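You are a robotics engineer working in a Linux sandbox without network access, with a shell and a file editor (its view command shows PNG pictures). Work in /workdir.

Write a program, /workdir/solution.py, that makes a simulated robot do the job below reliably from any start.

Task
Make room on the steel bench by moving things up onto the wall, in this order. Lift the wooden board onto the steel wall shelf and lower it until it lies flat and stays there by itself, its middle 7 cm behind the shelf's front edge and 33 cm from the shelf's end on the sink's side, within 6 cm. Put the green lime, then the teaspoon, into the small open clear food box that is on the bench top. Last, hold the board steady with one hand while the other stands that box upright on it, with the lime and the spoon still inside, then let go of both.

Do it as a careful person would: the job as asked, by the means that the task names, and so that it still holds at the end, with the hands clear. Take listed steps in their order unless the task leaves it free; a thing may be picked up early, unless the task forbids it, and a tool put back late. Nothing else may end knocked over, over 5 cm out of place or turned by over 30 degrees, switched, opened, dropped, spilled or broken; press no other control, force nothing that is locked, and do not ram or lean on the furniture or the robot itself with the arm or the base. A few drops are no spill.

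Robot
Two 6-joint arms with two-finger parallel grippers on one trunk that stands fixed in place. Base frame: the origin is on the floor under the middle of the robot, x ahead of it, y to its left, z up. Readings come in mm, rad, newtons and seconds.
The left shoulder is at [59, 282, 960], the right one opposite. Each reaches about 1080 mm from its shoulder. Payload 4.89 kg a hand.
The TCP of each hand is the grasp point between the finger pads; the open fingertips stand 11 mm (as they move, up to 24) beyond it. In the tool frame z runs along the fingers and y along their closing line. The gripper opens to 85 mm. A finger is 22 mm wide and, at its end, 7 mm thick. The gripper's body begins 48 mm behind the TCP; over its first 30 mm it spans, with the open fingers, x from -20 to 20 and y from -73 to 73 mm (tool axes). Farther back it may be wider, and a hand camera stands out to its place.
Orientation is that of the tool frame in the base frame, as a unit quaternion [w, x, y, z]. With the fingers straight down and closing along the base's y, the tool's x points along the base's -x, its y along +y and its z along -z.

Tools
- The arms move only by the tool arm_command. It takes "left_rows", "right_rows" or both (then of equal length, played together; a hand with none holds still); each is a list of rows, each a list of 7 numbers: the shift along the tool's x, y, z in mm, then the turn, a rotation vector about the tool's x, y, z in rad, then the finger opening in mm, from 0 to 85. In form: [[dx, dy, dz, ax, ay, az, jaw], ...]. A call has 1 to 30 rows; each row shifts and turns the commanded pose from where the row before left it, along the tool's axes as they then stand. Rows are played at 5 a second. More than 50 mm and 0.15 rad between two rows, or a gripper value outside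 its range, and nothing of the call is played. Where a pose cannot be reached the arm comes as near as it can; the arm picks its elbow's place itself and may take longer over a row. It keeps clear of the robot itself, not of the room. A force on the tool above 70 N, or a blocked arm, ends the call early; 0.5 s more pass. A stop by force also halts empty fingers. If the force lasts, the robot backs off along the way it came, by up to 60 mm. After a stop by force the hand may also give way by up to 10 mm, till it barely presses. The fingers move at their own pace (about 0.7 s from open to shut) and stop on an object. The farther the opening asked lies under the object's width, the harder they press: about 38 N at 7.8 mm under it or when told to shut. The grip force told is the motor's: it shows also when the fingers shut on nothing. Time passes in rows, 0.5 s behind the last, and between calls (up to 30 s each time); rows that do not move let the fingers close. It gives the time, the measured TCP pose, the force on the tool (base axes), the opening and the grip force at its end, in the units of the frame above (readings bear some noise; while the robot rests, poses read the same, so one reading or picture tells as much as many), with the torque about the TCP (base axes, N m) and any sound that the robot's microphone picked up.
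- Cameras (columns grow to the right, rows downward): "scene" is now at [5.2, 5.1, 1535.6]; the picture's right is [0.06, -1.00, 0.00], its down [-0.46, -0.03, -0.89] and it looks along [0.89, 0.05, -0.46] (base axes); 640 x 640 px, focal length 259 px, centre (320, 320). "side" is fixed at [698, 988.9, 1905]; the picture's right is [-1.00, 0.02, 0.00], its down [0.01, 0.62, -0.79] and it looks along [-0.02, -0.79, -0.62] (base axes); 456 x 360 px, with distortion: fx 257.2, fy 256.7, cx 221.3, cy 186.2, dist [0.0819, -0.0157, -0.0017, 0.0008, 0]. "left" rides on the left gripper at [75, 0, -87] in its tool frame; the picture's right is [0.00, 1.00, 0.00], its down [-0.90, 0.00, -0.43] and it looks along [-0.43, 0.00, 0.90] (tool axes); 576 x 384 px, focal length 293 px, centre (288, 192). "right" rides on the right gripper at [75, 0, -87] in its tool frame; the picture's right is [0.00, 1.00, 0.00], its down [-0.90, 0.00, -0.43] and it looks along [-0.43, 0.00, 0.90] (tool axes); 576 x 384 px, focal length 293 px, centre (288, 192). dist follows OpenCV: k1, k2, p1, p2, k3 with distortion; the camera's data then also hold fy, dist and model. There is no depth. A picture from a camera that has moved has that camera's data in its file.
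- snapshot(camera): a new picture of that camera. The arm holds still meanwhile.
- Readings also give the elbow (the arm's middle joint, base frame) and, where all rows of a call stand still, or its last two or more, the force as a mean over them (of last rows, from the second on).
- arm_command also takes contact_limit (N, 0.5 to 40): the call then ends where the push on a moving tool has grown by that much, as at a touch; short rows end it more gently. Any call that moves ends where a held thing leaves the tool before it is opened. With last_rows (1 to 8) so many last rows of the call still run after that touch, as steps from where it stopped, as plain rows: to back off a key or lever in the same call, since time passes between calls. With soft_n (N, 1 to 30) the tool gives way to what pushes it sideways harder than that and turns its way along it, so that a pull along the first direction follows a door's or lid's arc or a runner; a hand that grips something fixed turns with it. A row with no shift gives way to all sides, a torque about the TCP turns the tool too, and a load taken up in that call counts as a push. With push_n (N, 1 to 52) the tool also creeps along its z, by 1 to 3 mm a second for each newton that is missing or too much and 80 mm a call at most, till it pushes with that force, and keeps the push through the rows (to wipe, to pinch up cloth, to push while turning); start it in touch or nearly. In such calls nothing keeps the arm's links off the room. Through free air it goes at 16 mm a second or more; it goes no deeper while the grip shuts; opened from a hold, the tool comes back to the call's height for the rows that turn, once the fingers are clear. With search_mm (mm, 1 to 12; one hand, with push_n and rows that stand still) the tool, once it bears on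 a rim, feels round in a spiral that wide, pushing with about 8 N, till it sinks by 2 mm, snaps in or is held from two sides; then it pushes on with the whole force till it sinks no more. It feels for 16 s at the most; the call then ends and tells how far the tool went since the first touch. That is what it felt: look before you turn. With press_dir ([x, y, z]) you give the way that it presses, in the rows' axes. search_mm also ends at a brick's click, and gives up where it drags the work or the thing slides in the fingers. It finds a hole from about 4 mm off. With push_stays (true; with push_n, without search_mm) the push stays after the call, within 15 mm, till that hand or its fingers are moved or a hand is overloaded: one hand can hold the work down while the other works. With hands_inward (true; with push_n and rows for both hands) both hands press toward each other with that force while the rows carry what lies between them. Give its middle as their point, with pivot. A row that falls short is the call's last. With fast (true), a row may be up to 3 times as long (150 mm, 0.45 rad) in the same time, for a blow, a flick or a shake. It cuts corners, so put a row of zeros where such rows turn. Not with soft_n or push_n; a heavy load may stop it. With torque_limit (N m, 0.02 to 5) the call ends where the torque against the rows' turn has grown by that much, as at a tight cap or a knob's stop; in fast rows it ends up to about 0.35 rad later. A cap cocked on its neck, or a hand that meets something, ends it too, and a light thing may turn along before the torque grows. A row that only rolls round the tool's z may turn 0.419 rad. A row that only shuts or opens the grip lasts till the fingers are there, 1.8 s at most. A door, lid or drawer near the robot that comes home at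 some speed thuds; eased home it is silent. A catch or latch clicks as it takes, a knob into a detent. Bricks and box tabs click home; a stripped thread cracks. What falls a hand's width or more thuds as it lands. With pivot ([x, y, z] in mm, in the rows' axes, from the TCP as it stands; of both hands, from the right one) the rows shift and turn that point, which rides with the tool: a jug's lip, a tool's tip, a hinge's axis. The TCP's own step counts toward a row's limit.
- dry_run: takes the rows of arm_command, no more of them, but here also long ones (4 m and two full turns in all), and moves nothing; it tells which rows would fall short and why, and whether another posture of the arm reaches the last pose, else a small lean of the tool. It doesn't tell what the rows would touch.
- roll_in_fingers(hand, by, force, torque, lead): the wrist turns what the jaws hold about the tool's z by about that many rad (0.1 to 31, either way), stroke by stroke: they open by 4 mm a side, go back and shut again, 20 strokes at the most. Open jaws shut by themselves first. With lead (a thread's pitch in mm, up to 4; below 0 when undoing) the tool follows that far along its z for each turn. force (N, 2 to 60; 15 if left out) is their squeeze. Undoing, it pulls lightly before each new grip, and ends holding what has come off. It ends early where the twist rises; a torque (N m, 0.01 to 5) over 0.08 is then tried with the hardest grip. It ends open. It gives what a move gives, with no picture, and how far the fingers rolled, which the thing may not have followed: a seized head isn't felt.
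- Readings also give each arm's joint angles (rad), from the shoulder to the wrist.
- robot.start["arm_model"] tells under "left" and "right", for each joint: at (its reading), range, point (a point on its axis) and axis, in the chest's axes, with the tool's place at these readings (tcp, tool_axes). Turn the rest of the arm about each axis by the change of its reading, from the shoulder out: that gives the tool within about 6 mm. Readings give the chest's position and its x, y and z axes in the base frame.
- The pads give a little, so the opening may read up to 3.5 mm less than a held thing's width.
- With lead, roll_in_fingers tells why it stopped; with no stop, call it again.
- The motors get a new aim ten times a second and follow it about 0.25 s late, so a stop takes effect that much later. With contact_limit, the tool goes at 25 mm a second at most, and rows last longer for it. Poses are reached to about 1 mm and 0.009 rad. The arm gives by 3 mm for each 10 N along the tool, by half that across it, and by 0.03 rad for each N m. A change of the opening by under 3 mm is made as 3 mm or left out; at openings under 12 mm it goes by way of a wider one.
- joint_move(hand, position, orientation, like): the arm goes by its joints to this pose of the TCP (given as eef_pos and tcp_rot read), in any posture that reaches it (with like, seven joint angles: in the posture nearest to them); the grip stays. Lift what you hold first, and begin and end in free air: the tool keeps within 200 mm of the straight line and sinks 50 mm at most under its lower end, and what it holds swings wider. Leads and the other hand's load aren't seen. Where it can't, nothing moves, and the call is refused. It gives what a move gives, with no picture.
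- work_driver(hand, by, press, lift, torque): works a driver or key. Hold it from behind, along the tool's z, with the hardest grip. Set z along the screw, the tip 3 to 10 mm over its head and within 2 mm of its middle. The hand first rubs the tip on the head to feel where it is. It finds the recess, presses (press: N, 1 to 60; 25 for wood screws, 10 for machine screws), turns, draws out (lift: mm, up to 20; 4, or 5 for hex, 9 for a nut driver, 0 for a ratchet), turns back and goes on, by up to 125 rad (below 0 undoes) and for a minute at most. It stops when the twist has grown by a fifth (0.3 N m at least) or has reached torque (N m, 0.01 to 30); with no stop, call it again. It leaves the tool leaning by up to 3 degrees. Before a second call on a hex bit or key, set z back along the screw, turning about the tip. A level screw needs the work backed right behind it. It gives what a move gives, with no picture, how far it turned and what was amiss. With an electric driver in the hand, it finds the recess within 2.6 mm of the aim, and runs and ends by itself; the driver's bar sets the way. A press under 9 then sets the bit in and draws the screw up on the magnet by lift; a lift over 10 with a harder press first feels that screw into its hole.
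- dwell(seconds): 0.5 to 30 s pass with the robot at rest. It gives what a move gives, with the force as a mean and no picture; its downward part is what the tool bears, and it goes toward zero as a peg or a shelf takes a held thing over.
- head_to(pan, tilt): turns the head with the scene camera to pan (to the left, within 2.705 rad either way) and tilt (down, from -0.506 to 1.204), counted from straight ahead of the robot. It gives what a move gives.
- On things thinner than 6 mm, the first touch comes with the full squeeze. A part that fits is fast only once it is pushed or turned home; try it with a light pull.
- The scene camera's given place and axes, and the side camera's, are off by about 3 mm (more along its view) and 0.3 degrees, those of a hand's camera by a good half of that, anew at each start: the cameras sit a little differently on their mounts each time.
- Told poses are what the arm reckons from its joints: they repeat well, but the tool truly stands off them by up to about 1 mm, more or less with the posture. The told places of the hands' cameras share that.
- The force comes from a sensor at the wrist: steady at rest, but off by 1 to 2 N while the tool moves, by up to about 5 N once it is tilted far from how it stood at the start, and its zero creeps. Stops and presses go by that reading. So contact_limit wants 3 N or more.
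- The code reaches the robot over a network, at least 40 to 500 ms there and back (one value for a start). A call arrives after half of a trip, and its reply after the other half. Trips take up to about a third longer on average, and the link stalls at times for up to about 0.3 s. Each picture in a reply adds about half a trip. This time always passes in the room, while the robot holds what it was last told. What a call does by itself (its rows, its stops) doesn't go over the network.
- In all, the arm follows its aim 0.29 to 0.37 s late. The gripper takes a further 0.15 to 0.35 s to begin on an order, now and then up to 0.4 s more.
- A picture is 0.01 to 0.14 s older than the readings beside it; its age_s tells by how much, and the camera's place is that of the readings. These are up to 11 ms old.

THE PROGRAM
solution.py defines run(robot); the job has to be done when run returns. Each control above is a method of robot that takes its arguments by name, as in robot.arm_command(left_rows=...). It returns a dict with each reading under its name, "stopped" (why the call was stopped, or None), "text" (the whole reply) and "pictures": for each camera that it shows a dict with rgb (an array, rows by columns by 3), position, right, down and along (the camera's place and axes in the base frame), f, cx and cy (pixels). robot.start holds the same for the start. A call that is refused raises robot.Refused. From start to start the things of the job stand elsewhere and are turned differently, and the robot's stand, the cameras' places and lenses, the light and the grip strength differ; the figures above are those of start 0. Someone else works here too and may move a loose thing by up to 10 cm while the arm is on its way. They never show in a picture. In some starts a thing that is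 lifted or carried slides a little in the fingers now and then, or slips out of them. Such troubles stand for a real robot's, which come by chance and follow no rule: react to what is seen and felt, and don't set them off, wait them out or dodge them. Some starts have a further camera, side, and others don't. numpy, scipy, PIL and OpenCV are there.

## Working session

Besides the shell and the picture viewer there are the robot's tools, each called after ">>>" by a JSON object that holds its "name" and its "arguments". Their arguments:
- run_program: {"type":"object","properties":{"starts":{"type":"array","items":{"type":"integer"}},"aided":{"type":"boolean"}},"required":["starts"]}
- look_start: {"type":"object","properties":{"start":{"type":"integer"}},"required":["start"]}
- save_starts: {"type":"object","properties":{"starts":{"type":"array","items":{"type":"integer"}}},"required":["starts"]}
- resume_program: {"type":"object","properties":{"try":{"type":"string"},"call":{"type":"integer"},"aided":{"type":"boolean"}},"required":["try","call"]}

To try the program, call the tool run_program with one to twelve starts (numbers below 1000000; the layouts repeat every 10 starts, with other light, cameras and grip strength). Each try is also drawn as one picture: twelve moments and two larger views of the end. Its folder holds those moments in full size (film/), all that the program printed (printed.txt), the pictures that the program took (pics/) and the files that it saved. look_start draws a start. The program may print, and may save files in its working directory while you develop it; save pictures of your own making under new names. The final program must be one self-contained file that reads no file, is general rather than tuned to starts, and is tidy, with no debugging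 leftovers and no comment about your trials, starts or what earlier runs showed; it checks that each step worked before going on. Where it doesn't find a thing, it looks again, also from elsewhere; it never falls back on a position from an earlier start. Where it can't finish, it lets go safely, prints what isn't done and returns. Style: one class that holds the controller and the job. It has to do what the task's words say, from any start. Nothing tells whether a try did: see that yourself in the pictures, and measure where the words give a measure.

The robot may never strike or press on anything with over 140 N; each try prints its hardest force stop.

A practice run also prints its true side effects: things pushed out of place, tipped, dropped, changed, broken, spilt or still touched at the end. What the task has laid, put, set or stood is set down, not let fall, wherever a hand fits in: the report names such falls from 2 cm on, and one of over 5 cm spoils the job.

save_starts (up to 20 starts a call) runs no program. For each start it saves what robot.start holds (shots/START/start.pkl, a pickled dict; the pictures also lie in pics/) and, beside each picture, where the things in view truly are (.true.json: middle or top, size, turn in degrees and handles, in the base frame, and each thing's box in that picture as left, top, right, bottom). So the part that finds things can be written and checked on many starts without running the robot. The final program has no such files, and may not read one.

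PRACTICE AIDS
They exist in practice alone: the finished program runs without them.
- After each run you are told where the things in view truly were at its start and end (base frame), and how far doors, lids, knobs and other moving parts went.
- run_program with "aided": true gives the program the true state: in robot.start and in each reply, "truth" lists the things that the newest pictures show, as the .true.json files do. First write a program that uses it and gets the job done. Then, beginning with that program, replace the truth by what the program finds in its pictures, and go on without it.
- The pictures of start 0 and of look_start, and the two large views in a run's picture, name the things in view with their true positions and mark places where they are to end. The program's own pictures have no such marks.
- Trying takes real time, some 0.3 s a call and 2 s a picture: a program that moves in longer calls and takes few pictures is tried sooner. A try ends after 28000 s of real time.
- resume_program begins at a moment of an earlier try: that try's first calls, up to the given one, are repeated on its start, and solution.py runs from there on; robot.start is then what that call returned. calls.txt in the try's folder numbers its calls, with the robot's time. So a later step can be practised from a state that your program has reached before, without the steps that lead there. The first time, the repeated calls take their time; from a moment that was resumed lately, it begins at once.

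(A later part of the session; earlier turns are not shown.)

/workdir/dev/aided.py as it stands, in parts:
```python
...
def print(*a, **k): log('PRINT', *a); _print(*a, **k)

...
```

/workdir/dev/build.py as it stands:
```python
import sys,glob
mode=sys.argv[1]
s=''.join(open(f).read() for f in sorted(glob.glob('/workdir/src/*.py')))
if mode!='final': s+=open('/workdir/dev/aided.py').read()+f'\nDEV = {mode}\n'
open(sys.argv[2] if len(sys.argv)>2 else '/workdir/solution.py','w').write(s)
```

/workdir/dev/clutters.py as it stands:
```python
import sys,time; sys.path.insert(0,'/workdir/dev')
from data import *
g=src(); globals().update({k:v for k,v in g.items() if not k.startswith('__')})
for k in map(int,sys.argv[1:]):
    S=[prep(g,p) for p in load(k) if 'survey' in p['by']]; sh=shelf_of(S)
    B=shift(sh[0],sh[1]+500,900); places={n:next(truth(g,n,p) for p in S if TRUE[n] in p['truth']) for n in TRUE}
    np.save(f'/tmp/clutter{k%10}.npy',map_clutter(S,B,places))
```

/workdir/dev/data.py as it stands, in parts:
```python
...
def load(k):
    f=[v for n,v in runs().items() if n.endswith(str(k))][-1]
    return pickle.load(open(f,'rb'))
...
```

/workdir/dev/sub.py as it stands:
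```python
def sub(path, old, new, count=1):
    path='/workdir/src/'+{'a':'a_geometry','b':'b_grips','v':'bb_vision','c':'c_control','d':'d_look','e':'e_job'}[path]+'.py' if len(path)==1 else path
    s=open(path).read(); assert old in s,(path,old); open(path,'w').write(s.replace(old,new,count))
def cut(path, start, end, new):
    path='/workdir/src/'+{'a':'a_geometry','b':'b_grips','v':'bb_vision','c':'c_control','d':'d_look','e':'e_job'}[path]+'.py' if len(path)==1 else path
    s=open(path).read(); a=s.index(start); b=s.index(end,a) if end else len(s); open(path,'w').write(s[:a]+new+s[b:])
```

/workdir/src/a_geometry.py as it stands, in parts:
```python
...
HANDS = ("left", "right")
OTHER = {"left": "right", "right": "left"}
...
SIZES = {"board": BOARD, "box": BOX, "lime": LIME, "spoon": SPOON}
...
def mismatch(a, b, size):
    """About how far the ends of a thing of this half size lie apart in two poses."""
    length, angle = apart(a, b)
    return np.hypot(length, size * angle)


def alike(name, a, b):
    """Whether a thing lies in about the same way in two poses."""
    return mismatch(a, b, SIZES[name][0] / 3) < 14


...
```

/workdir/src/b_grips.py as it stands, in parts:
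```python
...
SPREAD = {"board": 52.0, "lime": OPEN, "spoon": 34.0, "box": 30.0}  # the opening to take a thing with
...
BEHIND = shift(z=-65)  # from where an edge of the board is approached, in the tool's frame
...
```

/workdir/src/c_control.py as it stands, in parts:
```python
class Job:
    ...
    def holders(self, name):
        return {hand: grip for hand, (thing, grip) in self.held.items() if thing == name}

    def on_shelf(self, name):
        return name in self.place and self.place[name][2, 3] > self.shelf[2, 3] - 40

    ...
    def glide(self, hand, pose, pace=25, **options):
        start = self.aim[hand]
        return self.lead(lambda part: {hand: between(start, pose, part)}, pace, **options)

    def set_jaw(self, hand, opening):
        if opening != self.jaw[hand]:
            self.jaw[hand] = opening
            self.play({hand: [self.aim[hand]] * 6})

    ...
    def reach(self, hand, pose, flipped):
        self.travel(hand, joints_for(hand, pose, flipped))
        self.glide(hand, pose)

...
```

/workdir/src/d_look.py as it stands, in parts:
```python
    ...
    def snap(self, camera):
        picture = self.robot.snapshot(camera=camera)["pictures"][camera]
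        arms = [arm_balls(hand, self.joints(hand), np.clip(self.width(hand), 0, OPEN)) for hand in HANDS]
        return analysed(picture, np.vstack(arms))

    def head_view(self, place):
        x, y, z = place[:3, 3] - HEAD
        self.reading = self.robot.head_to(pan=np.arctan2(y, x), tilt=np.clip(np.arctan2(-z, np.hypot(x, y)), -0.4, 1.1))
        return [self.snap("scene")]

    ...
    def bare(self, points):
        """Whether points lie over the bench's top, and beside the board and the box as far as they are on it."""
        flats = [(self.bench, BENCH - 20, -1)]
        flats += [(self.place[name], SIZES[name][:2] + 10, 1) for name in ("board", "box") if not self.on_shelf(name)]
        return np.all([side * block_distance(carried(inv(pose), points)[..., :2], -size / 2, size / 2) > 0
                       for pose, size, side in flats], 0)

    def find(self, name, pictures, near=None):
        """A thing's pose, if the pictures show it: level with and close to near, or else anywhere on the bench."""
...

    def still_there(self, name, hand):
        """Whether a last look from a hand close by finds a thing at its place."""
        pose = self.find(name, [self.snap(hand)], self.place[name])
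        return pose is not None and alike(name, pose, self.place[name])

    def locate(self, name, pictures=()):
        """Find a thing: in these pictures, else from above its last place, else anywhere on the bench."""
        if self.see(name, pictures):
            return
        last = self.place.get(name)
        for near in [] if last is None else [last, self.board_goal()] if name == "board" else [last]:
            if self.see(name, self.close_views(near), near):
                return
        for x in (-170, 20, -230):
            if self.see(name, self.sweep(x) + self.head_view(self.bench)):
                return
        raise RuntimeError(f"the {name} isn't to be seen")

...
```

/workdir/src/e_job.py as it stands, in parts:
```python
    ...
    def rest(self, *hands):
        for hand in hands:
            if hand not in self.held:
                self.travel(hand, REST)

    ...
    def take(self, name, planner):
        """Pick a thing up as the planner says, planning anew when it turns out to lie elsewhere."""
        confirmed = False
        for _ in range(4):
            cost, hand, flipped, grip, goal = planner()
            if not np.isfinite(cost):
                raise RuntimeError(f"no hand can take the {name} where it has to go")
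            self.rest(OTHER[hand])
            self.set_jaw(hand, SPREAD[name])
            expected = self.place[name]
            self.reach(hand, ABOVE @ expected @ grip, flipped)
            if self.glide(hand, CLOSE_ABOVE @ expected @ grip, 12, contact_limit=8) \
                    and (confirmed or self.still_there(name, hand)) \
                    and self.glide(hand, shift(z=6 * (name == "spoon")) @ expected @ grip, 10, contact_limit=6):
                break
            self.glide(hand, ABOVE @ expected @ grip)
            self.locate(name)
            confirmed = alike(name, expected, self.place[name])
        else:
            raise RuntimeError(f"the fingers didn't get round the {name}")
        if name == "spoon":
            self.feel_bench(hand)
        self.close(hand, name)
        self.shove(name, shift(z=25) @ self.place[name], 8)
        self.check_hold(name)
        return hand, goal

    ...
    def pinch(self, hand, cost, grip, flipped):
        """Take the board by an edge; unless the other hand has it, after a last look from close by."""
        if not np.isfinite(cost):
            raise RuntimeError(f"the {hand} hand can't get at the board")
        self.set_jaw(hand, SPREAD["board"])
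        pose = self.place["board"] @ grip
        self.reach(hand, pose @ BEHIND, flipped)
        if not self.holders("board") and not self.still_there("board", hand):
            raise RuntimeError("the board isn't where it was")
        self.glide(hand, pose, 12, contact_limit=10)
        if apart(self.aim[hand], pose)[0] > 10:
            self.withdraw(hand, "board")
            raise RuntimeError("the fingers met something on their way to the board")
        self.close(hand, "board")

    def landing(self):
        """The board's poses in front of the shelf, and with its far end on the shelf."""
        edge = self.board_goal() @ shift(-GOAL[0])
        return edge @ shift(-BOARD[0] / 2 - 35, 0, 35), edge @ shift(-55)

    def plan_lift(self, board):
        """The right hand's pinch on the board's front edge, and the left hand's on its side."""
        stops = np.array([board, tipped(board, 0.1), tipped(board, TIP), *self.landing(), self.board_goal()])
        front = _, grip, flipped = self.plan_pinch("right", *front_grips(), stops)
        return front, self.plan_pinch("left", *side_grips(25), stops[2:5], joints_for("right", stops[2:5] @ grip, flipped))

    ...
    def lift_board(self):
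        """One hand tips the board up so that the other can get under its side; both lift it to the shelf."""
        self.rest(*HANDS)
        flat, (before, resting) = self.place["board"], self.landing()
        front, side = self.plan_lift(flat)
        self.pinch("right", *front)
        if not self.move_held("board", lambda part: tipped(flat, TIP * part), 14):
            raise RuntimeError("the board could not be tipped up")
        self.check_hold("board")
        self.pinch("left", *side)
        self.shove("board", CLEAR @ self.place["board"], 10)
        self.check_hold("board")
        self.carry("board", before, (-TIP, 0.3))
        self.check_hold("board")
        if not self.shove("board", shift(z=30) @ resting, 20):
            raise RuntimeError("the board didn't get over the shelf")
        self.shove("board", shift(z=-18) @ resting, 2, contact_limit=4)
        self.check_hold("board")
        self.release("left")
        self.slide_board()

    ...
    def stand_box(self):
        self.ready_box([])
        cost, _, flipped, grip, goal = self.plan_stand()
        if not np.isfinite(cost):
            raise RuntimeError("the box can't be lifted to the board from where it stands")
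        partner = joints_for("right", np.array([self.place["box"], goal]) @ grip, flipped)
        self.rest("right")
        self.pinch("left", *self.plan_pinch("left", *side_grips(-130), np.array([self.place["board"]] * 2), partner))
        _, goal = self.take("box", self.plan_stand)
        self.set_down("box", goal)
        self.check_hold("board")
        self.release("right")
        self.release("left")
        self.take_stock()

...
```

```bash
cd /workdir && ls -l --time-style=full-iso runs/01[3-8]*/printed.txt runs/01[3-8]*/solution.py | awk '{print $7, $9}' | sed 's/\.[0-9]* / /' | sort | head -50; cat runs/018_start122/printed.txt; tail -3 runs/017_start129/calls.txt; cat runs/017_start129/printed.txt
```

```text
10:39:52 runs/013_start110/solution.py
10:39:53 runs/013_start110/printed.txt
10:39:54 runs/013_start112/solution.py
10:39:55 runs/013_start115/solution.py
10:39:55 runs/013_start117/solution.py
10:40:54 runs/013_start114/solution.py
10:40:57 runs/013_start113/solution.py
10:40:58 runs/013_start118/solution.py
10:40:59 runs/013_start113/printed.txt
10:40:59 runs/013_start118/printed.txt
10:41:00 runs/013_start111/solution.py
10:41:45 runs/013_start119/solution.py
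10:41:47 runs/013_start119/printed.txt
10:41:48 runs/013_start116/solution.py
10:41:50 runs/013_start116/printed.txt
10:42:46 runs/013_start117/printed.txt
10:42:57 runs/013_start112/printed.txt
10:42:59 runs/013_start115/printed.txt
10:43:41 runs/013_start114/printed.txt
10:43:55 runs/013_start111/printed.txt
11:02:50 runs/014_start112/solution.py
11:05:37 runs/014_start112/printed.txt
11:07:45 runs/015_start112/solution.py
11:07:46 runs/015_start112/printed.txt
11:17:30 runs/016_start117/solution.py
11:17:31 runs/016_start115/solution.py
11:17:32 runs/016_start115/printed.txt
11:17:32 runs/016_start117/printed.txt
11:17:33 runs/016_start111/solution.py
11:17:33 runs/016_start112/solution.py
11:17:34 runs/016_start111/printed.txt
11:17:34 runs/016_start112/printed.txt
11:18:31 runs/016_start114/solution.py
11:18:32 runs/016_start114/printed.txt
11:18:37 runs/016_start118/solution.py
11:18:38 runs/016_start118/printed.txt
12:37:23 runs/017_start122/solution.py
12:37:23 runs/017_start129/solution.py
12:51:42 runs/017_start122/printed.txt
13:23:01 runs/017_start129/printed.txt
13:29:28 runs/018_start122/solution.py
13:35:46 runs/018_start122/printed.txt
right hand would fall short: row 4, 5, 6, 7, 8, 9, 10, 11, 12, 13, 14, 15, 16, 17, 18, 19, 20, 21, 22, 23, 24, 25, 26, 27, 28 (row 4: the arm would meet the robot's body; short by 4.0 mm and 0.017 rad; another posture of the arm reaches the last pose)
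['clock: 304.6', 'right_eef_pos: [200.2, -121.7, 913.3]', 'right_tcp_rot: [-0.606, 0.61, -0.364, 0.358]', 'right_wrist_force: [-4.2, -2.4, -10.9]', 'right_moment: [0.23, -0.35, -0.15]', 'right_gripper_width: 22.0', 'right_grasp_force: 31.7', 'right_joint angles: [1.197, 0.033, 0.0, 2.768, 1.218, -2.269, 1.583]', 'right_elbow: [58.7, -405.0, 1384.9]', "right hand out of reach, approached as far as the arm can: row 4 (row 4: the arm would meet the robot's body; short by 4.0 mm and 0.017 rad)", "right joints allow a turn about the tool's z of: [1.396, -4.538]", 'hardest press of base, trunk or arm so far: 95 N', 'stops so far: 8']
638 1868.4 s arm_command
639 1868.6 s snapshot
640 1873.1 s arm_command
Mishap: the fingers met something on their way to the board.
Mishap: the fingers met something on their way to the board.
Mishap: the fingers met something on their way to the board.
Mishap: the fingers met something on their way to the board.
Mishap: the board isn't to be seen.
Mishap: the board isn't to be seen.
Mishap: the board isn't to be seen.
Mishap: the board isn't to be seen.
Mishap: the board isn't to be seen.
Mishap: the board isn't to be seen.
Mishap: the board isn't to be seen.
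Mishap: the board isn't to be seen.
Not confirmed.
```

```bash
cd /workdir && cat > /tmp/e1.py <<'EOF'
exec(open('/workdir/dev/sub.py').read())
sub('a','''    return mismatch(a, b, SIZES[name][0] / 3) < 14''','''    return mismatch(a, b, SIZES[name][0] / 3) < (20 if name == "board" else 14)''')
sub('d','''        flats += [(self.place[name], SIZES[name][:2] + 10, 1) for name in ("board", "box") if not self.on_shelf(name)]''',
'''        flats += [(pose, SIZES[name][:2] + 10, 1) for name, pose in self.place.items()
                  if name in ("board", "box") and not self.on_shelf(name)]''')
cut('d','''    def still_there(''','''    def locate(''','''    def still_there(self, name, hand):
        """Whether a last look from a hand close by finds a thing at its place. The board is too large for it alone."""
        pictures = [self.snap(hand)] + (self.head_view(self.place[name]) if name == "board" else [])
        pose = self.find(name, pictures, self.place[name])
        return pose is not None and alike(name, pose, self.place[name])

    def has_moved(self, name):
        """Find a thing anew; tells whether it lies elsewhere than thought."""
        expected = self.place[name]
        self.locate(name)
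        return not alike(name, expected, self.place[name])

''')
sub('e','''            self.locate(name)
            confirmed = alike(name, expected, self.place[name])
''','''            confirmed = not self.has_moved(name)
''')
sub('e','''        self.set_jaw(hand, SPREAD["board"])
        pose = self.place["board"] @ grip
        self.reach(hand, pose @ BEHIND, flipped)
        if not self.holders("board") and not self.still_there("board", hand):
            raise RuntimeError("the board isn't where it was")
        self.glide(hand, pose, 12, contact_limit=10)
''','''        for confirmed in (bool(self.holders("board")), True):
            self.rest(OTHER[hand])
            self.set_jaw(hand, SPREAD["board"])
            pose = self.place["board"] @ grip
            self.reach(hand, pose @ BEHIND, flipped)
            if confirmed or self.still_there("board", hand):
                break
            if self.has_moved("board"):
                raise RuntimeError("the board isn't where it was")
        self.glide(hand, pose, 12, contact_limit=10)
''')
sub('e','''        self.rest(*HANDS)
        flat, (before, resting) = self.place["board"], self.landing()
        front, side = self.plan_lift(flat)
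        self.pinch("right", *front)
''','''        front, side = self.plan_lift(self.place["board"])
        self.pinch("right", *front)
        flat, (before, resting) = self.place["board"], self.landing()
''')
sub('e','''            self.rest(*HANDS)
            stops = np.array''','''            stops = np.array''')
sub('e','''        self.rest("right")
        self.pinch("left"''','''        self.pinch("left"''')
EOF
python /tmp/e1.py && python dev/clutters.py 129 && time dev/fakes
```

```text
Done.
0 ok clock 537.8 cpu 15.4 takes 3 mishaps 0 views 28 jumps 0 missed 0
Done.
1 ok clock 492.9 cpu 13.4 takes 3 mishaps 0 views 28 jumps 0 missed 0
Done.
2 ok clock 636.7 cpu 26.0 takes 4 mishaps 0 views 31 jumps 0 missed 0
Done.
3 ok clock 641.4 cpu 15.5 takes 4 mishaps 0 views 30 jumps 0 missed 0
Done.
4 ok clock 574.3 cpu 16.9 takes 4 mishaps 0 views 30 jumps 0 missed 0
Done.
5 ok clock 581.8 cpu 17.8 takes 4 mishaps 0 views 30 jumps 0 missed 0
Done.
6 ok clock 598.6 cpu 15.2 takes 4 mishaps 0 views 30 jumps 0 missed 0
Done.
7 ok clock 590.1 cpu 14.3 takes 4 mishaps 0 views 30 jumps 0 missed 0
Done.
8 ok clock 620.7 cpu 14.5 takes 4 mishaps 0 views 30 jumps 0 missed 0
Done.
9 ok clock 628.6 cpu 15.7 takes 4 mishaps 0 views 30 jumps 0 missed 0
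real	1m27.826s
user	2m42.747s
sys	0m1.137s
```

```bash
cd /workdir && python dev/build.py Recorded
```

```text
(no output)
```

>>> {"name": "run_program", "arguments": {"starts": [130,131,132,133,134,135,136,137,138,139], "aided": true}}

```text
start 130: the program ran to its end; ended at 808 s after 249 calls; force stops 0; side effects: none; picture: runs/019_start130/film.png
truly, at the start (base frame, mm): wooden board middle [660.0, -167.0, 911.0], turned 180.0 degrees; wall shelf top top [996.0, 20.0, 1410.0], turned -90.0 degrees; lime middle [663.0, -390.0, 923.0], turned -137.0 degrees; food box middle [675.0, 69.0, 930.0], turned -30.0 degrees; teaspoon middle [651.0, 523.0, 907.0], turned -11.0 degrees; board top [660.0, -167.0, 922.0], turned 180.0 degrees; blender speed dial middle [805.0, 470.0, 985.0], turned to 0.0 degrees (shut 0.0, open 120.0); blender lid middle [898.0, 470.0, 1262.0], turned -90.0 degrees; blender jug middle [898.0, 445.0, 1153.0], turned -90.0 degrees
truly, at the end (base frame, mm): wooden board middle [919.0, -141.0, 1421.0], turned -176.0 degrees; wall shelf top top [996.0, 20.0, 1410.0], turned -90.0 degrees; lime middle [883.0, -194.0, 1459.0], turned -103.0 degrees; food box middle [860.0, -185.0, 1462.0], turned -16.0 degrees; teaspoon middle [858.0, -170.0, 1463.0], turned -178.0 degrees; board top [919.0, -141.0, 1432.0], turned -176.0 degrees
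truly, parts that move: blender speed dial turns from 0 (shut) to 120 (open) degrees: 0 at the start, 0 to 0 on the way, 0 at the end; blender drive turns from 0 (shut) to 180 (open) degrees: -0 at the start, -0 to -0 on the way, -0 at the end
Mishap: the left hand doesn't hold the spoon.
Done.

start 131: the program ran to its end; ended at 86 s after 34 calls; force stops 0; side effects: none; picture: runs/019_start131/film.png
truly, at the start (base frame, mm): wooden board middle [410.0, -117.0, 911.0], turned 180.0 degrees; wall shelf top top [746.0, 70.0, 1410.0], turned -90.0 degrees; lime middle [407.0, -376.0, 923.0], turned -113.0 degrees; food box middle [470.0, 118.0, 930.0], turned 136.0 degrees; teaspoon middle [421.0, 521.0, 907.0], turned -24.0 degrees; board top [410.0, -117.0, 922.0], turned 180.0 degrees; blender lid middle [648.0, 520.0, 1262.0], turned -90.0 degrees; blender jug middle [648.0, 495.0, 1153.0], turned -90.0 degrees; chilli jar middle [698.0, 260.0, 1460.0], turned -69.0 degrees; paprika jar middle [698.0, 330.0, 1460.0], turned -76.0 degrees; pestle middle [675.0, 174.0, 994.0], turned -94.0 degrees; oregano jar middle [698.0, 400.0, 1460.0], turned -83.0 degrees; blender drive middle [648.0, 520.0, 1046.0], turned to -0.0 degrees (shut 0.0, open 180.0); lid middle [698.0, 260.0, 1504.0], turned -69.0 degrees; lid middle [698.0, 330.0, 1504.0], turned -76.0 degrees; blender speed dial middle [555.0, 520.0, 985.0], turned to 0.0 degrees (shut 0.0, open 120.0)
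truly, at the end (base frame, mm): wooden board middle [410.0, -117.0, 911.0], turned 180.0 degrees; wall shelf top top [746.0, 70.0, 1410.0], turned -90.0 degrees; lime middle [407.0, -376.0, 923.0], turned -113.0 degrees; food box middle [470.0, 118.0, 930.0], turned 136.0 degrees; teaspoon middle [421.0, 521.0, 907.0], turned -24.0 degrees; board top [410.0, -117.0, 922.0], turned 180.0 degrees; blender lid middle [648.0, 520.0, 1262.0], turned -90.0 degrees; blender jug middle [648.0, 495.0, 1153.0], turned -90.0 degrees; blender speed dial middle [555.0, 520.0, 985.0], turned to 0.0 degrees (shut 0.0, open 120.0); blender middle [648.0, 520.0, 975.0], turned -90.0 degrees; cumin jar middle [698.0, 470.0, 1460.0], turned -90.0 degrees; oregano jar middle [698.0, 400.0, 1460.0], turned -83.0 degrees; lid middle [698.0, 470.0, 1504.0], turned -90.0 degrees; paprika jar middle [698.0, 330.0, 1460.0], turned -76.0 degrees; lid middle [698.0, 400.0, 1504.0], turned -83.0 degrees
truly, parts that move: blender drive turns from 0 (shut) to 180 (open) degrees: -0 at the start, -0 to -0 on the way, -0 at the end; blender speed dial turns from 0 (shut) to 120 (open) degrees: 0 at the start, 0 to 0 on the way, 0 at the end
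Mishap: the right arm found no way.
Mishap: the right arm found no way.
Mishap: the right arm found no way.
Mishap: the right arm found no way.
Mishap: the right arm found no way.
Mishap: the right arm found no way.
Mishap: the right arm found no way.
Mishap: the right arm found no way.
Mishap: the right arm found no way.
Mishap: the right arm found no way.
Mishap: the right arm found no way.
Mishap: the right arm found no way.
Mishap: the right arm found no way.
Mishap: the right arm found no way.
Mishap: the right arm found no way.
Mishap: the right arm found no way.
The arms are not back at rest: the right arm found no way.
Not done: look the bench over; lay the board in its place on the shelf; put the lime into the box; put the teaspoon into the box; stand the box on the board.

start 132: the program ran to its end; ended at 1016 s after 281 calls; force stops 0; side effects: none; picture: runs/019_start132/film.png
truly, at the start (base frame, mm): wooden board middle [360.0, -117.0, 911.0], turned 180.0 degrees; wall shelf top top [696.0, 70.0, 1410.0], turned -90.0 degrees; lime middle [547.0, -421.0, 923.0], turned -88.0 degrees; food box middle [332.0, 157.0, 930.0], turned 75.0 degrees; teaspoon middle [406.0, 460.0, 907.0], turned -75.0 degrees; board top [360.0, -117.0, 922.0], turned 180.0 degrees; blender lid middle [598.0, 520.0, 1262.0], turned -90.0 degrees; blender jug middle [598.0, 495.0, 1153.0], turned -90.0 degrees; chilli jar middle [648.0, 260.0, 1460.0], turned -69.0 degrees; paprika jar middle [648.0, 330.0, 1460.0], turned -76.0 degrees; pestle middle [625.0, 174.0, 994.0], turned -94.0 degrees; blender speed dial middle [505.0, 520.0, 985.0], turned to 0.0 degrees (shut 0.0, open 120.0); oregano jar middle [648.0, 400.0, 1460.0], turned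 -83.0 degrees; lid middle [648.0, 260.0, 1504.0], turned -69.0 degrees; lid middle [648.0, 330.0, 1504.0], turned -76.0 degrees; cumin jar middle [648.0, 470.0, 1460.0], turned -90.0 degrees
truly, at the end (base frame, mm): wooden board middle [360.0, -117.0, 911.0], turned 180.0 degrees; wall shelf top top [696.0, 70.0, 1410.0], turned -90.0 degrees; lime middle [547.0, -421.0, 923.0], turned -88.0 degrees; food box middle [332.0, 157.0, 930.0], turned 75.0 degrees; teaspoon middle [406.0, 460.0, 907.0], turned -75.0 degrees; board top [360.0, -117.0, 922.0], turned 180.0 degrees; blender lid middle [598.0, 520.0, 1262.0], turned -90.0 degrees; blender jug middle [598.0, 495.0, 1153.0], turned -90.0 degrees; blender speed dial middle [505.0, 520.0, 985.0], turned to 0.0 degrees (shut 0.0, open 120.0); blender drive middle [598.0, 520.0, 1046.0], turned to -0.0 degrees (shut 0.0, open 180.0); cumin jar middle [648.0, 470.0, 1460.0], turned -90.0 degrees; blender middle [598.0, 520.0, 975.0], turned -90.0 degrees; oregano jar middle [648.0, 400.0, 1460.0], turned -83.0 degrees; lid middle [648.0, 470.0, 1504.0], turned -90.0 degrees; paprika jar middle [648.0, 330.0, 1460.0], turned -76.0 degrees; lid middle [648.0, 400.0, 1504.0], turned -83.0 degrees
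truly, parts that move: blender speed dial turns from 0 (shut) to 120 (open) degrees: 0 at the start, 0 to 0 on the way, 0 at the end; blender drive turns from 0 (shut) to 180 (open) degrees: -0 at the start, -0 to -0 on the way, -0 at the end
Not done: lay the board in its place on the shelf; put the lime into the box; put the teaspoon into the box; stand the box on the board.

start 133: the program ran to its end; ended at 82 s after 33 calls; force stops 0; side effects: none; picture: runs/019_start133/film.png
truly, at the start (base frame, mm): wooden board middle [410.0, -67.0, 911.0], turned 180.0 degrees; wall shelf top top [746.0, 120.0, 1410.0], turned -90.0 degrees; lime middle [386.0, -347.0, 923.0], turned -73.0 degrees; food box middle [339.0, 427.0, 930.0], turned -80.0 degrees; teaspoon middle [508.0, 358.0, 907.0], turned 81.0 degrees; board top [410.0, -67.0, 922.0], turned 180.0 degrees; chilli jar middle [698.0, 310.0, 1460.0], turned -69.0 degrees; pestle middle [675.0, 224.0, 994.0], turned -94.0 degrees; paprika jar middle [698.0, 380.0, 1460.0], turned -76.0 degrees; blender lid middle [648.0, 570.0, 1262.0], turned -90.0 degrees; blender jug middle [648.0, 545.0, 1153.0], turned -90.0 degrees; lid middle [698.0, 310.0, 1504.0], turned -69.0 degrees; oregano jar middle [698.0, 450.0, 1460.0], turned -83.0 degrees; mortar middle [672.0, 190.0, 945.0], turned -120.0 degrees; lid middle [698.0, 380.0, 1504.0], turned -76.0 degrees; blender drive middle [648.0, 570.0, 1046.0], turned to -0.0 degrees (shut 0.0, open 180.0)
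truly, at the end (base frame, mm): wooden board middle [410.0, -67.0, 911.0], turned 180.0 degrees; wall shelf top top [746.0, 120.0, 1410.0], turned -90.0 degrees; lime middle [386.0, -347.0, 923.0], turned -73.0 degrees; food box middle [339.0, 427.0, 930.0], turned -80.0 degrees; teaspoon middle [508.0, 358.0, 907.0], turned 81.0 degrees; board top [410.0, -67.0, 922.0], turned 180.0 degrees; blender lid middle [648.0, 570.0, 1262.0], turned -90.0 degrees; blender jug middle [648.0, 545.0, 1153.0], turned -90.0 degrees; blender speed dial middle [555.0, 570.0, 985.0], turned to 0.0 degrees (shut 0.0, open 120.0); cumin jar middle [698.0, 520.0, 1460.0], turned -90.0 degrees; blender middle [648.0, 570.0, 975.0], turned -90.0 degrees; oregano jar middle [698.0, 450.0, 1460.0], turned -83.0 degrees; paprika jar middle [698.0, 380.0, 1460.0], turned -76.0 degrees; lid middle [698.0, 520.0, 1504.0], turned -90.0 degrees; lid middle [698.0, 450.0, 1504.0], turned -83.0 degrees
truly, parts that move: blender drive turns from 0 (shut) to 180 (open) degrees: -0 at the start, -0 to -0 on the way, -0 at the end; blender speed dial turns from 0 (shut) to 120 (open) degrees: 0 at the start, 0 to 0 on the way, 0 at the end
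Mishap: the right arm found no way.
Mishap: the right arm found no way.
Mishap: the right arm found no way.
Mishap: the right arm found no way.
Mishap: the right arm found no way.
Mishap: the right arm found no way.
Mishap: the right arm found no way.
Mishap: the right arm found no way.
Mishap: the right arm found no way.
Mishap: the right arm found no way.
Mishap: the right arm found no way.
Mishap: the right arm found no way.
Mishap: the right arm found no way.
Mishap: the right arm found no way.
Mishap: the right arm found no way.
Mishap: the right arm found no way.
The arms are not back at rest: the right arm found no way.
Not done: look the bench over; lay the board in its place on the shelf; put the lime into the box; put the teaspoon into the box; stand the box on the board.

start 134: the program ran to its end; ended at 722 s after 242 calls; force stops 0; side effects: blender jug was pushed out of place; picture: runs/019_start134/film.png
truly, at the start (base frame, mm): wooden board middle [410.0, -117.0, 911.0], turned 180.0 degrees; wall shelf top top [746.0, 70.0, 1410.0], turned -90.0 degrees; lime middle [560.0, -446.0, 923.0], turned -57.0 degrees; food box middle [557.0, 372.0, 930.0], turned -177.0 degrees; teaspoon middle [481.0, 157.0, 907.0], turned -129.0 degrees; board top [410.0, -117.0, 922.0], turned 180.0 degrees; blender lid middle [648.0, 520.0, 1262.0], turned -90.0 degrees; blender jug middle [648.0, 495.0, 1153.0], turned -90.0 degrees; chilli jar middle [698.0, 260.0, 1460.0], turned -69.0 degrees; paprika jar middle [698.0, 330.0, 1460.0], turned -76.0 degrees; pestle middle [675.0, 174.0, 994.0], turned -94.0 degrees; oregano jar middle [698.0, 400.0, 1460.0], turned -83.0 degrees; blender drive middle [648.0, 520.0, 1046.0],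 turned to -0.0 degrees (shut 0.0, open 180.0); lid middle [698.0, 260.0, 1504.0], turned -69.0 degrees; lid middle [698.0, 330.0, 1504.0], turned -76.0 degrees; blender speed dial middle [555.0, 520.0, 985.0], turned to 0.0 degrees (shut 0.0, open 120.0)
truly, at the end (base frame, mm): wooden board middle [679.0, -101.0, 1421.0], turned 180.0 degrees; wall shelf top top [746.0, 70.0, 1410.0], turned -90.0 degrees; lime middle [642.0, -129.0, 1459.0], turned -177.0 degrees; food box middle [643.0, -109.0, 1462.0], turned 67.0 degrees; teaspoon middle [663.0, -110.0, 1467.0], turned 82.0 degrees; board top [679.0, -101.0, 1432.0], turned 180.0 degrees; blender lid middle [649.0, 553.0, 1262.0], turned -121.0 degrees; blender jug middle [633.0, 535.0, 1153.0], turned -122.0 degrees; blender speed dial middle [555.0, 520.0, 985.0], turned to 0.0 degrees (shut 0.0, open 120.0); blender middle [648.0, 520.0, 975.0], turned -90.0 degrees; cumin jar middle [698.0, 470.0, 1460.0], turned -90.0 degrees; oregano jar middle [698.0, 400.0, 1460.0], turned -83.0 degrees; lid middle [698.0, 470.0, 1504.0], turned -90.0 degrees; paprika jar middle [698.0, 330.0, 1460.0], turned -76.0 degrees; lid middle [698.0, 400.0, 1504.0], turned -83.0 degrees
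truly, parts that move: blender drive turns from 0 (shut) to 180 (open) degrees: -0 at the start, -0 to -0 on the way, -0 at the end; blender speed dial turns from 0 (shut) to 120 (open) degrees: 0 at the start, 0 to 0 on the way, 0 at the end
Done.

start 135: the program ran to its end; ended at 658 s after 213 calls; force stops 0; side effects: none; picture: runs/019_start135/film.png
truly, at the start (base frame, mm): wooden board middle [410.0, -117.0, 911.0], turned 180.0 degrees; wall shelf top top [746.0, 70.0, 1410.0], turned -90.0 degrees; lime middle [331.0, -505.0, 923.0], turned 79.0 degrees; food box middle [464.0, 240.0, 930.0], turned 16.0 degrees; teaspoon middle [646.0, 355.0, 907.0], turned 35.0 degrees; board top [410.0, -117.0, 922.0], turned 180.0 degrees; blender lid middle [648.0, 520.0, 1262.0], turned -90.0 degrees; blender jug middle [648.0, 495.0, 1153.0], turned -90.0 degrees; chilli jar middle [698.0, 260.0, 1460.0], turned -69.0 degrees; paprika jar middle [698.0, 330.0, 1460.0], turned -76.0 degrees; pestle middle [675.0, 174.0, 994.0], turned -94.0 degrees; oregano jar middle [698.0, 400.0, 1460.0], turned -83.0 degrees; blender drive middle [648.0, 520.0, 1046.0], turned to -0.0 degrees (shut 0.0, open 180.0); lid middle [698.0, 260.0, 1504.0], turned -69.0 degrees; lid middle [698.0, 330.0, 1504.0], turned -76.0 degrees; blender speed dial middle [555.0, 520.0, 985.0], turned to 0.0 degrees (shut 0.0, open 120.0)
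truly, at the end (base frame, mm): wooden board middle [670.0, -97.0, 1421.0], turned -179.0 degrees; wall shelf top top [746.0, 70.0, 1410.0], turned -90.0 degrees; lime middle [610.0, -138.0, 1459.0], turned 103.0 degrees; food box middle [585.0, -137.0, 1462.0], turned 2.0 degrees; teaspoon middle [576.0, -125.0, 1465.0], turned -156.0 degrees; board top [670.0, -97.0, 1432.0], turned -179.0 degrees; blender lid middle [648.0, 520.0, 1262.0], turned -90.0 degrees; blender jug middle [648.0, 495.0, 1153.0], turned -90.0 degrees; blender speed dial middle [555.0, 520.0, 985.0], turned to 0.0 degrees (shut 0.0, open 120.0); blender middle [648.0, 520.0, 975.0], turned -90.0 degrees; cumin jar middle [698.0, 470.0, 1460.0], turned -90.0 degrees; oregano jar middle [698.0, 400.0, 1460.0], turned -83.0 degrees; lid middle [698.0, 470.0, 1504.0], turned -90.0 degrees; paprika jar middle [698.0, 330.0, 1460.0], turned -76.0 degrees; lid middle [698.0, 400.0, 1504.0], turned -83.0 degrees
truly, parts that move: blender drive turns from 0 (shut) to 180 (open) degrees: -0 at the start, -0 to -0 on the way, -0 at the end; blender speed dial turns from 0 (shut) to 120 (open) degrees: 0 at the start, 0 to 0 on the way, 0 at the end
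Mishap: the right arm found no way.
Mishap: the right arm found no way.
Mishap: the right arm found no way.
Mishap: the right arm found no way.
Mishap: the right arm found no way.
Mishap: the right arm found no way.
Mishap: the right arm found no way.
Mishap: the right arm found no way.
Mishap: the right arm found no way.
Mishap: the right arm found no way.
Mishap: the right arm found no way.
Mishap: the right arm found no way.
The arms are not back at rest: the right arm found no way.
Not confirmed.

start 136: the program ran to its end; ended at 77 s after 32 calls; force stops 0; side effects: none; picture: runs/019_start136/film.png
truly, at the start (base frame, mm): wooden board middle [510.0, -117.0, 911.0], turned 180.0 degrees; wall shelf top top [846.0, 70.0, 1410.0], turned -90.0 degrees; lime middle [498.0, -439.0, 923.0], turned 140.0 degrees; food box middle [475.0, 281.0, 930.0], turned 64.0 degrees; teaspoon middle [515.0, 486.0, 907.0], turned 11.0 degrees; board top [510.0, -117.0, 922.0], turned 180.0 degrees; blender lid middle [748.0, 520.0, 1262.0], turned -90.0 degrees; blender jug middle [748.0, 495.0, 1153.0], turned -90.0 degrees; chilli jar middle [798.0, 260.0, 1460.0], turned -69.0 degrees; paprika jar middle [798.0, 330.0, 1460.0], turned -76.0 degrees; blender speed dial middle [655.0, 520.0, 985.0], turned to 0.0 degrees (shut 0.0, open 120.0); pestle middle [775.0, 174.0, 994.0], turned -94.0 degrees; lid middle [798.0, 260.0, 1504.0], turned -69.0 degrees; lid middle [798.0, 330.0, 1504.0], turned -76.0 degrees; mortar middle [772.0, 140.0, 945.0], turned -120.0 degrees; lid middle [798.0, 400.0, 1504.0], turned -83.0 degrees
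truly, at the end (base frame, mm): wooden board middle [510.0, -117.0, 911.0], turned 180.0 degrees; wall shelf top top [846.0, 70.0, 1410.0], turned -90.0 degrees; lime middle [498.0, -439.0, 923.0], turned 140.0 degrees; food box middle [475.0, 281.0, 930.0], turned 64.0 degrees; teaspoon middle [515.0, 486.0, 907.0], turned 11.0 degrees; board top [510.0, -117.0, 922.0], turned 180.0 degrees; blender lid middle [748.0, 520.0, 1262.0], turned -90.0 degrees; blender speed dial middle [655.0, 520.0, 985.0], turned to 0.0 degrees (shut 0.0, open 120.0); blender jug middle [748.0, 495.0, 1153.0], turned -90.0 degrees
truly, parts that move: blender speed dial turns from 0 (shut) to 120 (open) degrees: 0 at the start, 0 to 0 on the way, 0 at the end; blender drive turns from 0 (shut) to 180 (open) degrees: -0 at the start, -0 to -0 on the way, -0 at the end
Mishap: the right arm found no way.
Mishap: the right arm found no way.
Mishap: the right arm found no way.
Mishap: the right arm found no way.
Mishap: the right arm found no way.
Mishap: the right arm found no way.
Mishap: the right arm found no way.
Mishap: the right arm found no way.
Mishap: the right arm found no way.
Mishap: the right arm found no way.
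Mishap: the right arm found no way.
Mishap: the right arm found no way.
Mishap: the right arm found no way.
Mishap: the right arm found no way.
Mishap: the right arm found no way.
Mishap: the right arm found no way.
The arms are not back at rest: the right arm found no way.
Not done: look the bench over; lay the board in its place on the shelf; put the lime into the box; put the teaspoon into the box; stand the box on the board.

start 137: the program ran to its end; ended at 1147 s after 429 calls; force stops 0; side effects: none; picture: runs/019_start137/film.png
truly, at the start (base frame, mm): wooden board middle [410.0, -117.0, 911.0], turned 180.0 degrees; wall shelf top top [746.0, 70.0, 1410.0], turned -90.0 degrees; lime middle [566.0, -315.0, 923.0], turned -45.0 degrees; food box middle [476.0, 176.0, 930.0], turned 179.0 degrees; teaspoon middle [490.0, 471.0, 907.0], turned -135.0 degrees; board top [410.0, -117.0, 922.0], turned 180.0 degrees; blender lid middle [648.0, 520.0, 1262.0], turned -90.0 degrees; blender jug middle [648.0, 495.0, 1153.0], turned -90.0 degrees; chilli jar middle [698.0, 260.0, 1460.0], turned -69.0 degrees; paprika jar middle [698.0, 330.0, 1460.0], turned -76.0 degrees; pestle middle [675.0, 174.0, 994.0], turned -94.0 degrees; oregano jar middle [698.0, 400.0, 1460.0], turned -83.0 degrees; blender drive middle [648.0, 520.0, 1046.0], turned to -0.0 degrees (shut 0.0, open 180.0); lid middle [698.0, 260.0, 1504.0], turned -69.0 degrees; lid middle [698.0, 330.0, 1504.0], turned -76.0 degrees; blender speed dial middle [555.0, 520.0, 985.0], turned to 0.0 degrees (shut 0.0, open 120.0)
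truly, at the end (base frame, mm): wooden board middle [678.0, -92.0, 1421.0], turned -179.0 degrees; wall shelf top top [746.0, 70.0, 1410.0], turned -90.0 degrees; lime middle [636.0, -125.0, 1459.0], turned 165.0 degrees; food box middle [645.0, -103.0, 1462.0], turned 67.0 degrees; teaspoon middle [655.0, -100.0, 1469.0], turned 74.0 degrees; board top [678.0, -92.0, 1432.0], turned -179.0 degrees; blender lid middle [648.0, 520.0, 1262.0], turned -90.0 degrees; blender jug middle [648.0, 495.0, 1153.0], turned -90.0 degrees; blender speed dial middle [555.0, 520.0, 985.0], turned to 0.0 degrees (shut 0.0, open 120.0); blender middle [648.0, 520.0, 975.0], turned -90.0 degrees; cumin jar middle [698.0, 470.0, 1460.0], turned -90.0 degrees; oregano jar middle [698.0, 400.0, 1460.0], turned -83.0 degrees; lid middle [698.0, 470.0, 1504.0], turned -90.0 degrees; paprika jar middle [698.0, 330.0, 1460.0], turned -76.0 degrees; lid middle [698.0, 400.0, 1504.0], turned -83.0 degrees
truly, parts that move: blender drive turns from 0 (shut) to 180 (open) degrees: -0 at the start, -0 to -0 on the way, -0 at the end; blender speed dial turns from 0 (shut) to 120 (open) degrees: 0 at the start, 0 to 0 on the way, 0 at the end
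Mishap: the lime isn't to be seen.
Mishap: the spoon isn't to be seen.
Mishap: the lime isn't to be seen.
Done.

start 138: the program ran to its end; ended at 74 s after 32 calls; force stops 0; side effects: none; picture: runs/019_start138/film.png
truly, at the start (base frame, mm): wooden board middle [460.0, -117.0, 911.0], turned 180.0 degrees; wall shelf top top [796.0, 70.0, 1410.0], turned -90.0 degrees; lime middle [448.0, -447.0, 923.0], turned -2.0 degrees; food box middle [467.0, 367.0, 930.0], turned -146.0 degrees; teaspoon middle [693.0, 327.0, 907.0], turned 26.0 degrees; board top [460.0, -117.0, 922.0], turned 180.0 degrees; blender lid middle [698.0, 520.0, 1262.0], turned -90.0 degrees; blender jug middle [698.0, 495.0, 1153.0], turned -90.0 degrees; chilli jar middle [748.0, 260.0, 1460.0], turned -69.0 degrees; paprika jar middle [748.0, 330.0, 1460.0], turned -76.0 degrees; pestle middle [725.0, 174.0, 994.0], turned -94.0 degrees; oregano jar middle [748.0, 400.0, 1460.0], turned -83.0 degrees; blender drive middle [698.0, 520.0, 1046.0], turned to -0.0 degrees (shut 0.0, open 180.0); blender speed dial middle [605.0, 520.0, 985.0], turned to 0.0 degrees (shut 0.0, open 120.0); lid middle [748.0, 260.0, 1504.0], turned -69.0 degrees; lid middle [748.0, 330.0, 1504.0], turned -76.0 degrees
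truly, at the end (base frame, mm): wooden board middle [460.0, -117.0, 911.0], turned 180.0 degrees; wall shelf top top [796.0, 70.0, 1410.0], turned -90.0 degrees; lime middle [448.0, -447.0, 923.0], turned -2.0 degrees; food box middle [467.0, 367.0, 930.0], turned -146.0 degrees; teaspoon middle [693.0, 327.0, 907.0], turned 26.0 degrees; board top [460.0, -117.0, 922.0], turned 180.0 degrees; blender lid middle [698.0, 520.0, 1262.0], turned -90.0 degrees; blender speed dial middle [605.0, 520.0, 985.0], turned to 0.0 degrees (shut 0.0, open 120.0); blender jug middle [698.0, 495.0, 1153.0], turned -90.0 degrees; blender middle [698.0, 520.0, 975.0], turned -90.0 degrees; cumin jar middle [748.0, 470.0, 1460.0], turned -90.0 degrees
truly, parts that move: blender drive turns from 0 (shut) to 180 (open) degrees: -0 at the start, -0 to -0 on the way, -0 at the end; blender speed dial turns from 0 (shut) to 120 (open) degrees: 0 at the start, 0 to 0 on the way, 0 at the end
Mishap: the right arm found no way.
Mishap: the right arm found no way.
Mishap: the right arm found no way.
Mishap: the right arm found no way.
Mishap: the right arm found no way.
Mishap: the right arm found no way.
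Mishap: the right arm found no way.
Mishap: the right arm found no way.
Mishap: the right arm found no way.
Mishap: the right arm found no way.
Mishap: the right arm found no way.
Mishap: the right arm found no way.
Mishap: the right arm found no way.
Mishap: the right arm found no way.
Mishap: the right arm found no way.
Mishap: the right arm found no way.
The arms are not back at rest: the right arm found no way.
Not done: look the bench over; lay the board in its place on the shelf; put the lime into the box; put the teaspoon into the box; stand the box on the board.

start 139: the program ran to its end; ended at 759 s after 237 calls; force stops 0; side effects: none; picture: runs/019_start139/film.png
truly, at the start (base frame, mm): wooden board middle [610.0, -217.0, 911.0], turned 180.0 degrees; wall shelf top top [946.0, -30.0, 1410.0], turned -90.0 degrees; lime middle [856.0, -431.0, 923.0], turned 59.0 degrees; food box middle [626.0, 183.0, 930.0], turned 37.0 degrees; teaspoon middle [614.0, 433.0, 907.0], turned 53.0 degrees; board top [610.0, -217.0, 922.0], turned 180.0 degrees; blender lid middle [848.0, 420.0, 1262.0], turned -90.0 degrees; blender speed dial middle [755.0, 420.0, 985.0], turned to 0.0 degrees (shut 0.0, open 120.0); blender jug middle [848.0, 395.0, 1153.0], turned -90.0 degrees; blender drive middle [848.0, 420.0, 1046.0], turned to -0.0 degrees (shut 0.0, open 180.0); blender middle [848.0, 420.0, 975.0], turned -90.0 degrees; oregano jar middle [898.0, 300.0, 1460.0], turned -83.0 degrees; paprika jar middle [898.0, 230.0, 1460.0], turned -76.0 degrees
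truly, at the end (base frame, mm): wooden board middle [871.0, -191.0, 1421.0], turned -175.0 degrees; wall shelf top top [946.0, -30.0, 1410.0], turned -90.0 degrees; lime middle [862.0, -209.0, 1459.0], turned 76.0 degrees; food box middle [837.0, -210.0, 1462.0], turned 4.0 degrees; teaspoon middle [835.0, -231.0, 1464.0], turned 176.0 degrees; board top [871.0, -191.0, 1432.0], turned -175.0 degrees
truly, parts that move: blender speed dial turns from 0 (shut) to 120 (open) degrees: 0 at the start, 0 to 0 on the way, 0 at the end; blender drive turns from 0 (shut) to 180 (open) degrees: -0 at the start, -0 to -0 on the way, -0 at the end
Done.
```

```bash
cd /workdir && dev/lg runs/019_start131/log.txt | head -50 | cut -c1-170; echo; tail -25 runs/019_start136/log.txt | head -8 | cut -c1-250
```

```text
 t4.0 n16 L p[ 357 513 1243.] F[0.3, 0.1, 0.1] M[0.0, 0.03, 0.0] w85.2 g0.0
 t8.1 n16 R p[ 357 -513 1243.] F[0.0, 0.4, 0.1] M[-0.05, 0.0, 0.01] w85.2 g0.0
 view 0 scene [ 5 -0 1534.] [ 0.88 -0 -0.48]
 fit board 1 0.96 err [-2 -4 0 0]
 match bench 1 0.24 [594.09 63.06 899.75 0 ]
 match shelf 1 0.42 [ 594.09 66.06 1391.75 1.57]
 t14.3 n10 R p[ 363 -437 1184.] F[0.1, 0.5, 0.4] M[-0.06, 0.03, 0.0] w85.2 g0.0
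 view 1 R [ 278 -436 1263.] [ 0.52 -0 -0.86]
 t18.1 n11 R p[ 362 -187 1183.] F[0.9, -0.3, 0.0] M[0.06, 0.11, -0.01] w85.2 g0.1
 view 2 R [ 278 -186 1262.] [ 0.52 -0 -0.85]
 t22.9 n17 R p[ 357 -513 1243.] F[0.1, 0.0, -0.2] M[-0.01, 0.02, -0.01] w85.2 g0.1
 t28.5 n23 L p[ 363 62 1182.] F[0.1, 0.3, 0.1] M[-0.03, 0.05, 0.0] w85.2 g0.0
 view 3 L [ 279 62 1262.] [ 0.52 -0 -0.85]
 t32.3 n12 L p[ 362 313 1183.] F[0.1, 0.2, 0.0] M[-0.02, 0.05, 0.0] w85.2 g0.1
 view 4 L [ 279 312 1262.] [ 0.52 -0 -0.85]
 t35.8 n10 L p[ 362 563 1182.] F[0.2, 0.0, -0.2] M[0.01, 0.03, 0.03] w85.2 g0.0
 view 5 L [ 279 562 1262.] [ 0.52 0 -0.85]
 t41.3 n20 L p[ 441 827 1299.] F[-0.1, 0.6, 0.3] M[0.02, 0.07, -0.02] w85.2 g0.0
 view 6 L [ 379 923 1301.] [ 0.52 -0.81 -0.27]
 t44.9 n11 L p[ 387 653 1260.] F[-1.0, 1.5, 0.0] M[-0.07, -0.01, -0.1] w85.2 g0.1
 view 7 L [ 286 708 1262.] [ 0.84 -0.46 -0.27]
 t47.8 n7 L p[ 361 535 1260.] F[-2.1, 1.1, -0.1] M[-0.04, -0.13, -0.08] w85.2 g0.0
 view 8 L [ 249 563 1262.] [ 0.93 -0.24 -0.27]
 t58.1 n40 L p[ 403 248 1260.] F[-2.6, 1.1, -1.5] M[0.01, -0.35, -0.32] w85.2 g0.0
 view 9 L [ 308 183 1262.] [ 0.79 0.54 -0.27]
 t61.7 n11 L p[ 365 26 1261.] F[-2.1, 0.6, -1.1] M[0.02, -0.28, -0.17] w85.2 g0.1
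 view 10 L [ 255 -8 1262.] [ 0.92 0.28 -0.27]
 t65.7 n13 L p[ 375 126 1260.] F[-1.7, 0.8, -0.4] M[-0.03, -0.13, -0.05] w85.2 g0.1
 view 11 L [ 268 170 1262.] [ 0.89 -0.37 -0.27]
 t71.9 n24 L p[ 356 512 1243.] F[0.1, -0.1, 0.1] M[0.02, 0.02, -0.01] w85.2 g0.0
 t77.0 n21 R p[ 395 -489 1261.] F[0.2, 0.4, 0.9] M[-0.12, 0.08, -0.03] w85.2 g0.1
 view 12 R [ 296 -549 1262.] [ 0.82 0.5 -0.27]
 t81.3 n12 R p[ 383 -424 1182.] F[0.4, 0.1, 0.7] M[-0.04, 0.07, -0.01] w85.2 g0.1
 t85.2 n15 R p[ 366 -350 1261.] F[2.3, -1.0, 0.9] M[0.12, 0.3, 0.02] w85.2 g0.1
 view 13 R [ 254 -316 1262.] [ 0.92 -0.28 -0.28]
 fit board 14 0.97 err [-1 0 0 0]
 match bench 13 0.2 [599.09 71.59 900.45 -0 ]
 match shelf 1 0.41 [ 599.06 65.59 1392.45 1.57]
PRINT Mishap: the R arm found no way.
let_go
PRINT Mishap: the R arm found no way.
let_go
PRINT Mishap: the R arm found no way.
let_go
PRINT Mishap: the R arm found no way.
let_go
PRINT Mishap: the R arm found no way.
let_go
PRINT Mishap: the R arm found no way.
let_go

let_go
PRINT Mishap: the right arm found no way.
let_go
PRINT Mishap: the right arm found no way.
let_go
PRINT Mishap: the right arm found no way.
let_go
PRINT Mishap: the right arm found no way.
```

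```bash
cd /workdir && python - <<'EOF'
import sys; sys.path.insert(0,'dev')
from data import *
np.set_printoptions(suppress=True,precision=1,linewidth=200)
for k in (134,):
    S=load(k); last=None
    for i,p in enumerate(S):
        t=p['truth'].get('blender jug')
        if t and (last is None or np.abs(np.array(t['centre'])-last).max()>0.5):
            print(k,i,p['clock'],p['by'][:3],t['centre'],t['yaw'],t.get('size')); last=np.array(t['centre'])
EOF
grep -n "hardest" runs/019_*/log.txt | sed 's/\].*//' | cut -c1-200
```

```text
134 0 9.2 ['head_view', 'find_furniture', 'survey'] [648.0, 495.0, 1153.0] -90.0 [190.0, 136.0, 205.0]
134 24 393.5 ['hand_view', 'close_views', 'see_inside'] [633.0, 535.0, 1153.0] -122.0 [190.0, 136.0, 205.0]
```

```bash
cd /workdir && cat /tmp/v5.py | head -40
```

```text
import sys,time; sys.path.insert(0,'/workdir/dev')
from data import *
g=src(); globals().update({k:v for k,v in g.items() if not k.startswith('__')})
o=[]
def col(h): return cv2.applyColorMap(np.clip(h*.6,0,255).astype('u1'),cv2.COLORMAP_TURBO)[::-1,::-1,::-1]
for k in map(int,sys.argv[1:]):
    S=[prep(g,p) for p in load(k) if 'survey' in p['by']]; sh=shelf_of(S); t=time.time()
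    B=shift(sh[0],sh[1]+500,900); places={n:next(truth(g,n,p) for p in S if TRUE[n] in p['truth']) for n in TRUE}
    f=map_clutter(S,B,places); print(time.time()-t)
    z=5+10*np.arange(f.shape[2]); h=(f*z).max(-1)
    im=cv2.resize(col(h),None,fx=4,fy=4,interpolation=0).copy()
    for x,y,r in ((48,450,85),(72,70,62),(178,-100,22),(48,350,10)): cv2.circle(im,(int((700-y)*.4+2),int((270-x)*.4+2)),int(r*.4),(255,255,255))
    front=cv2.resize((f[:52].any(0).T[::-1,::-1]*200).astype('u1'),None,fx=4,fy=4,interpolation=0)
    o+=[np.vstack([im,np.dstack([front]*3)])]
sheet(o,cols=3,w=520)
```

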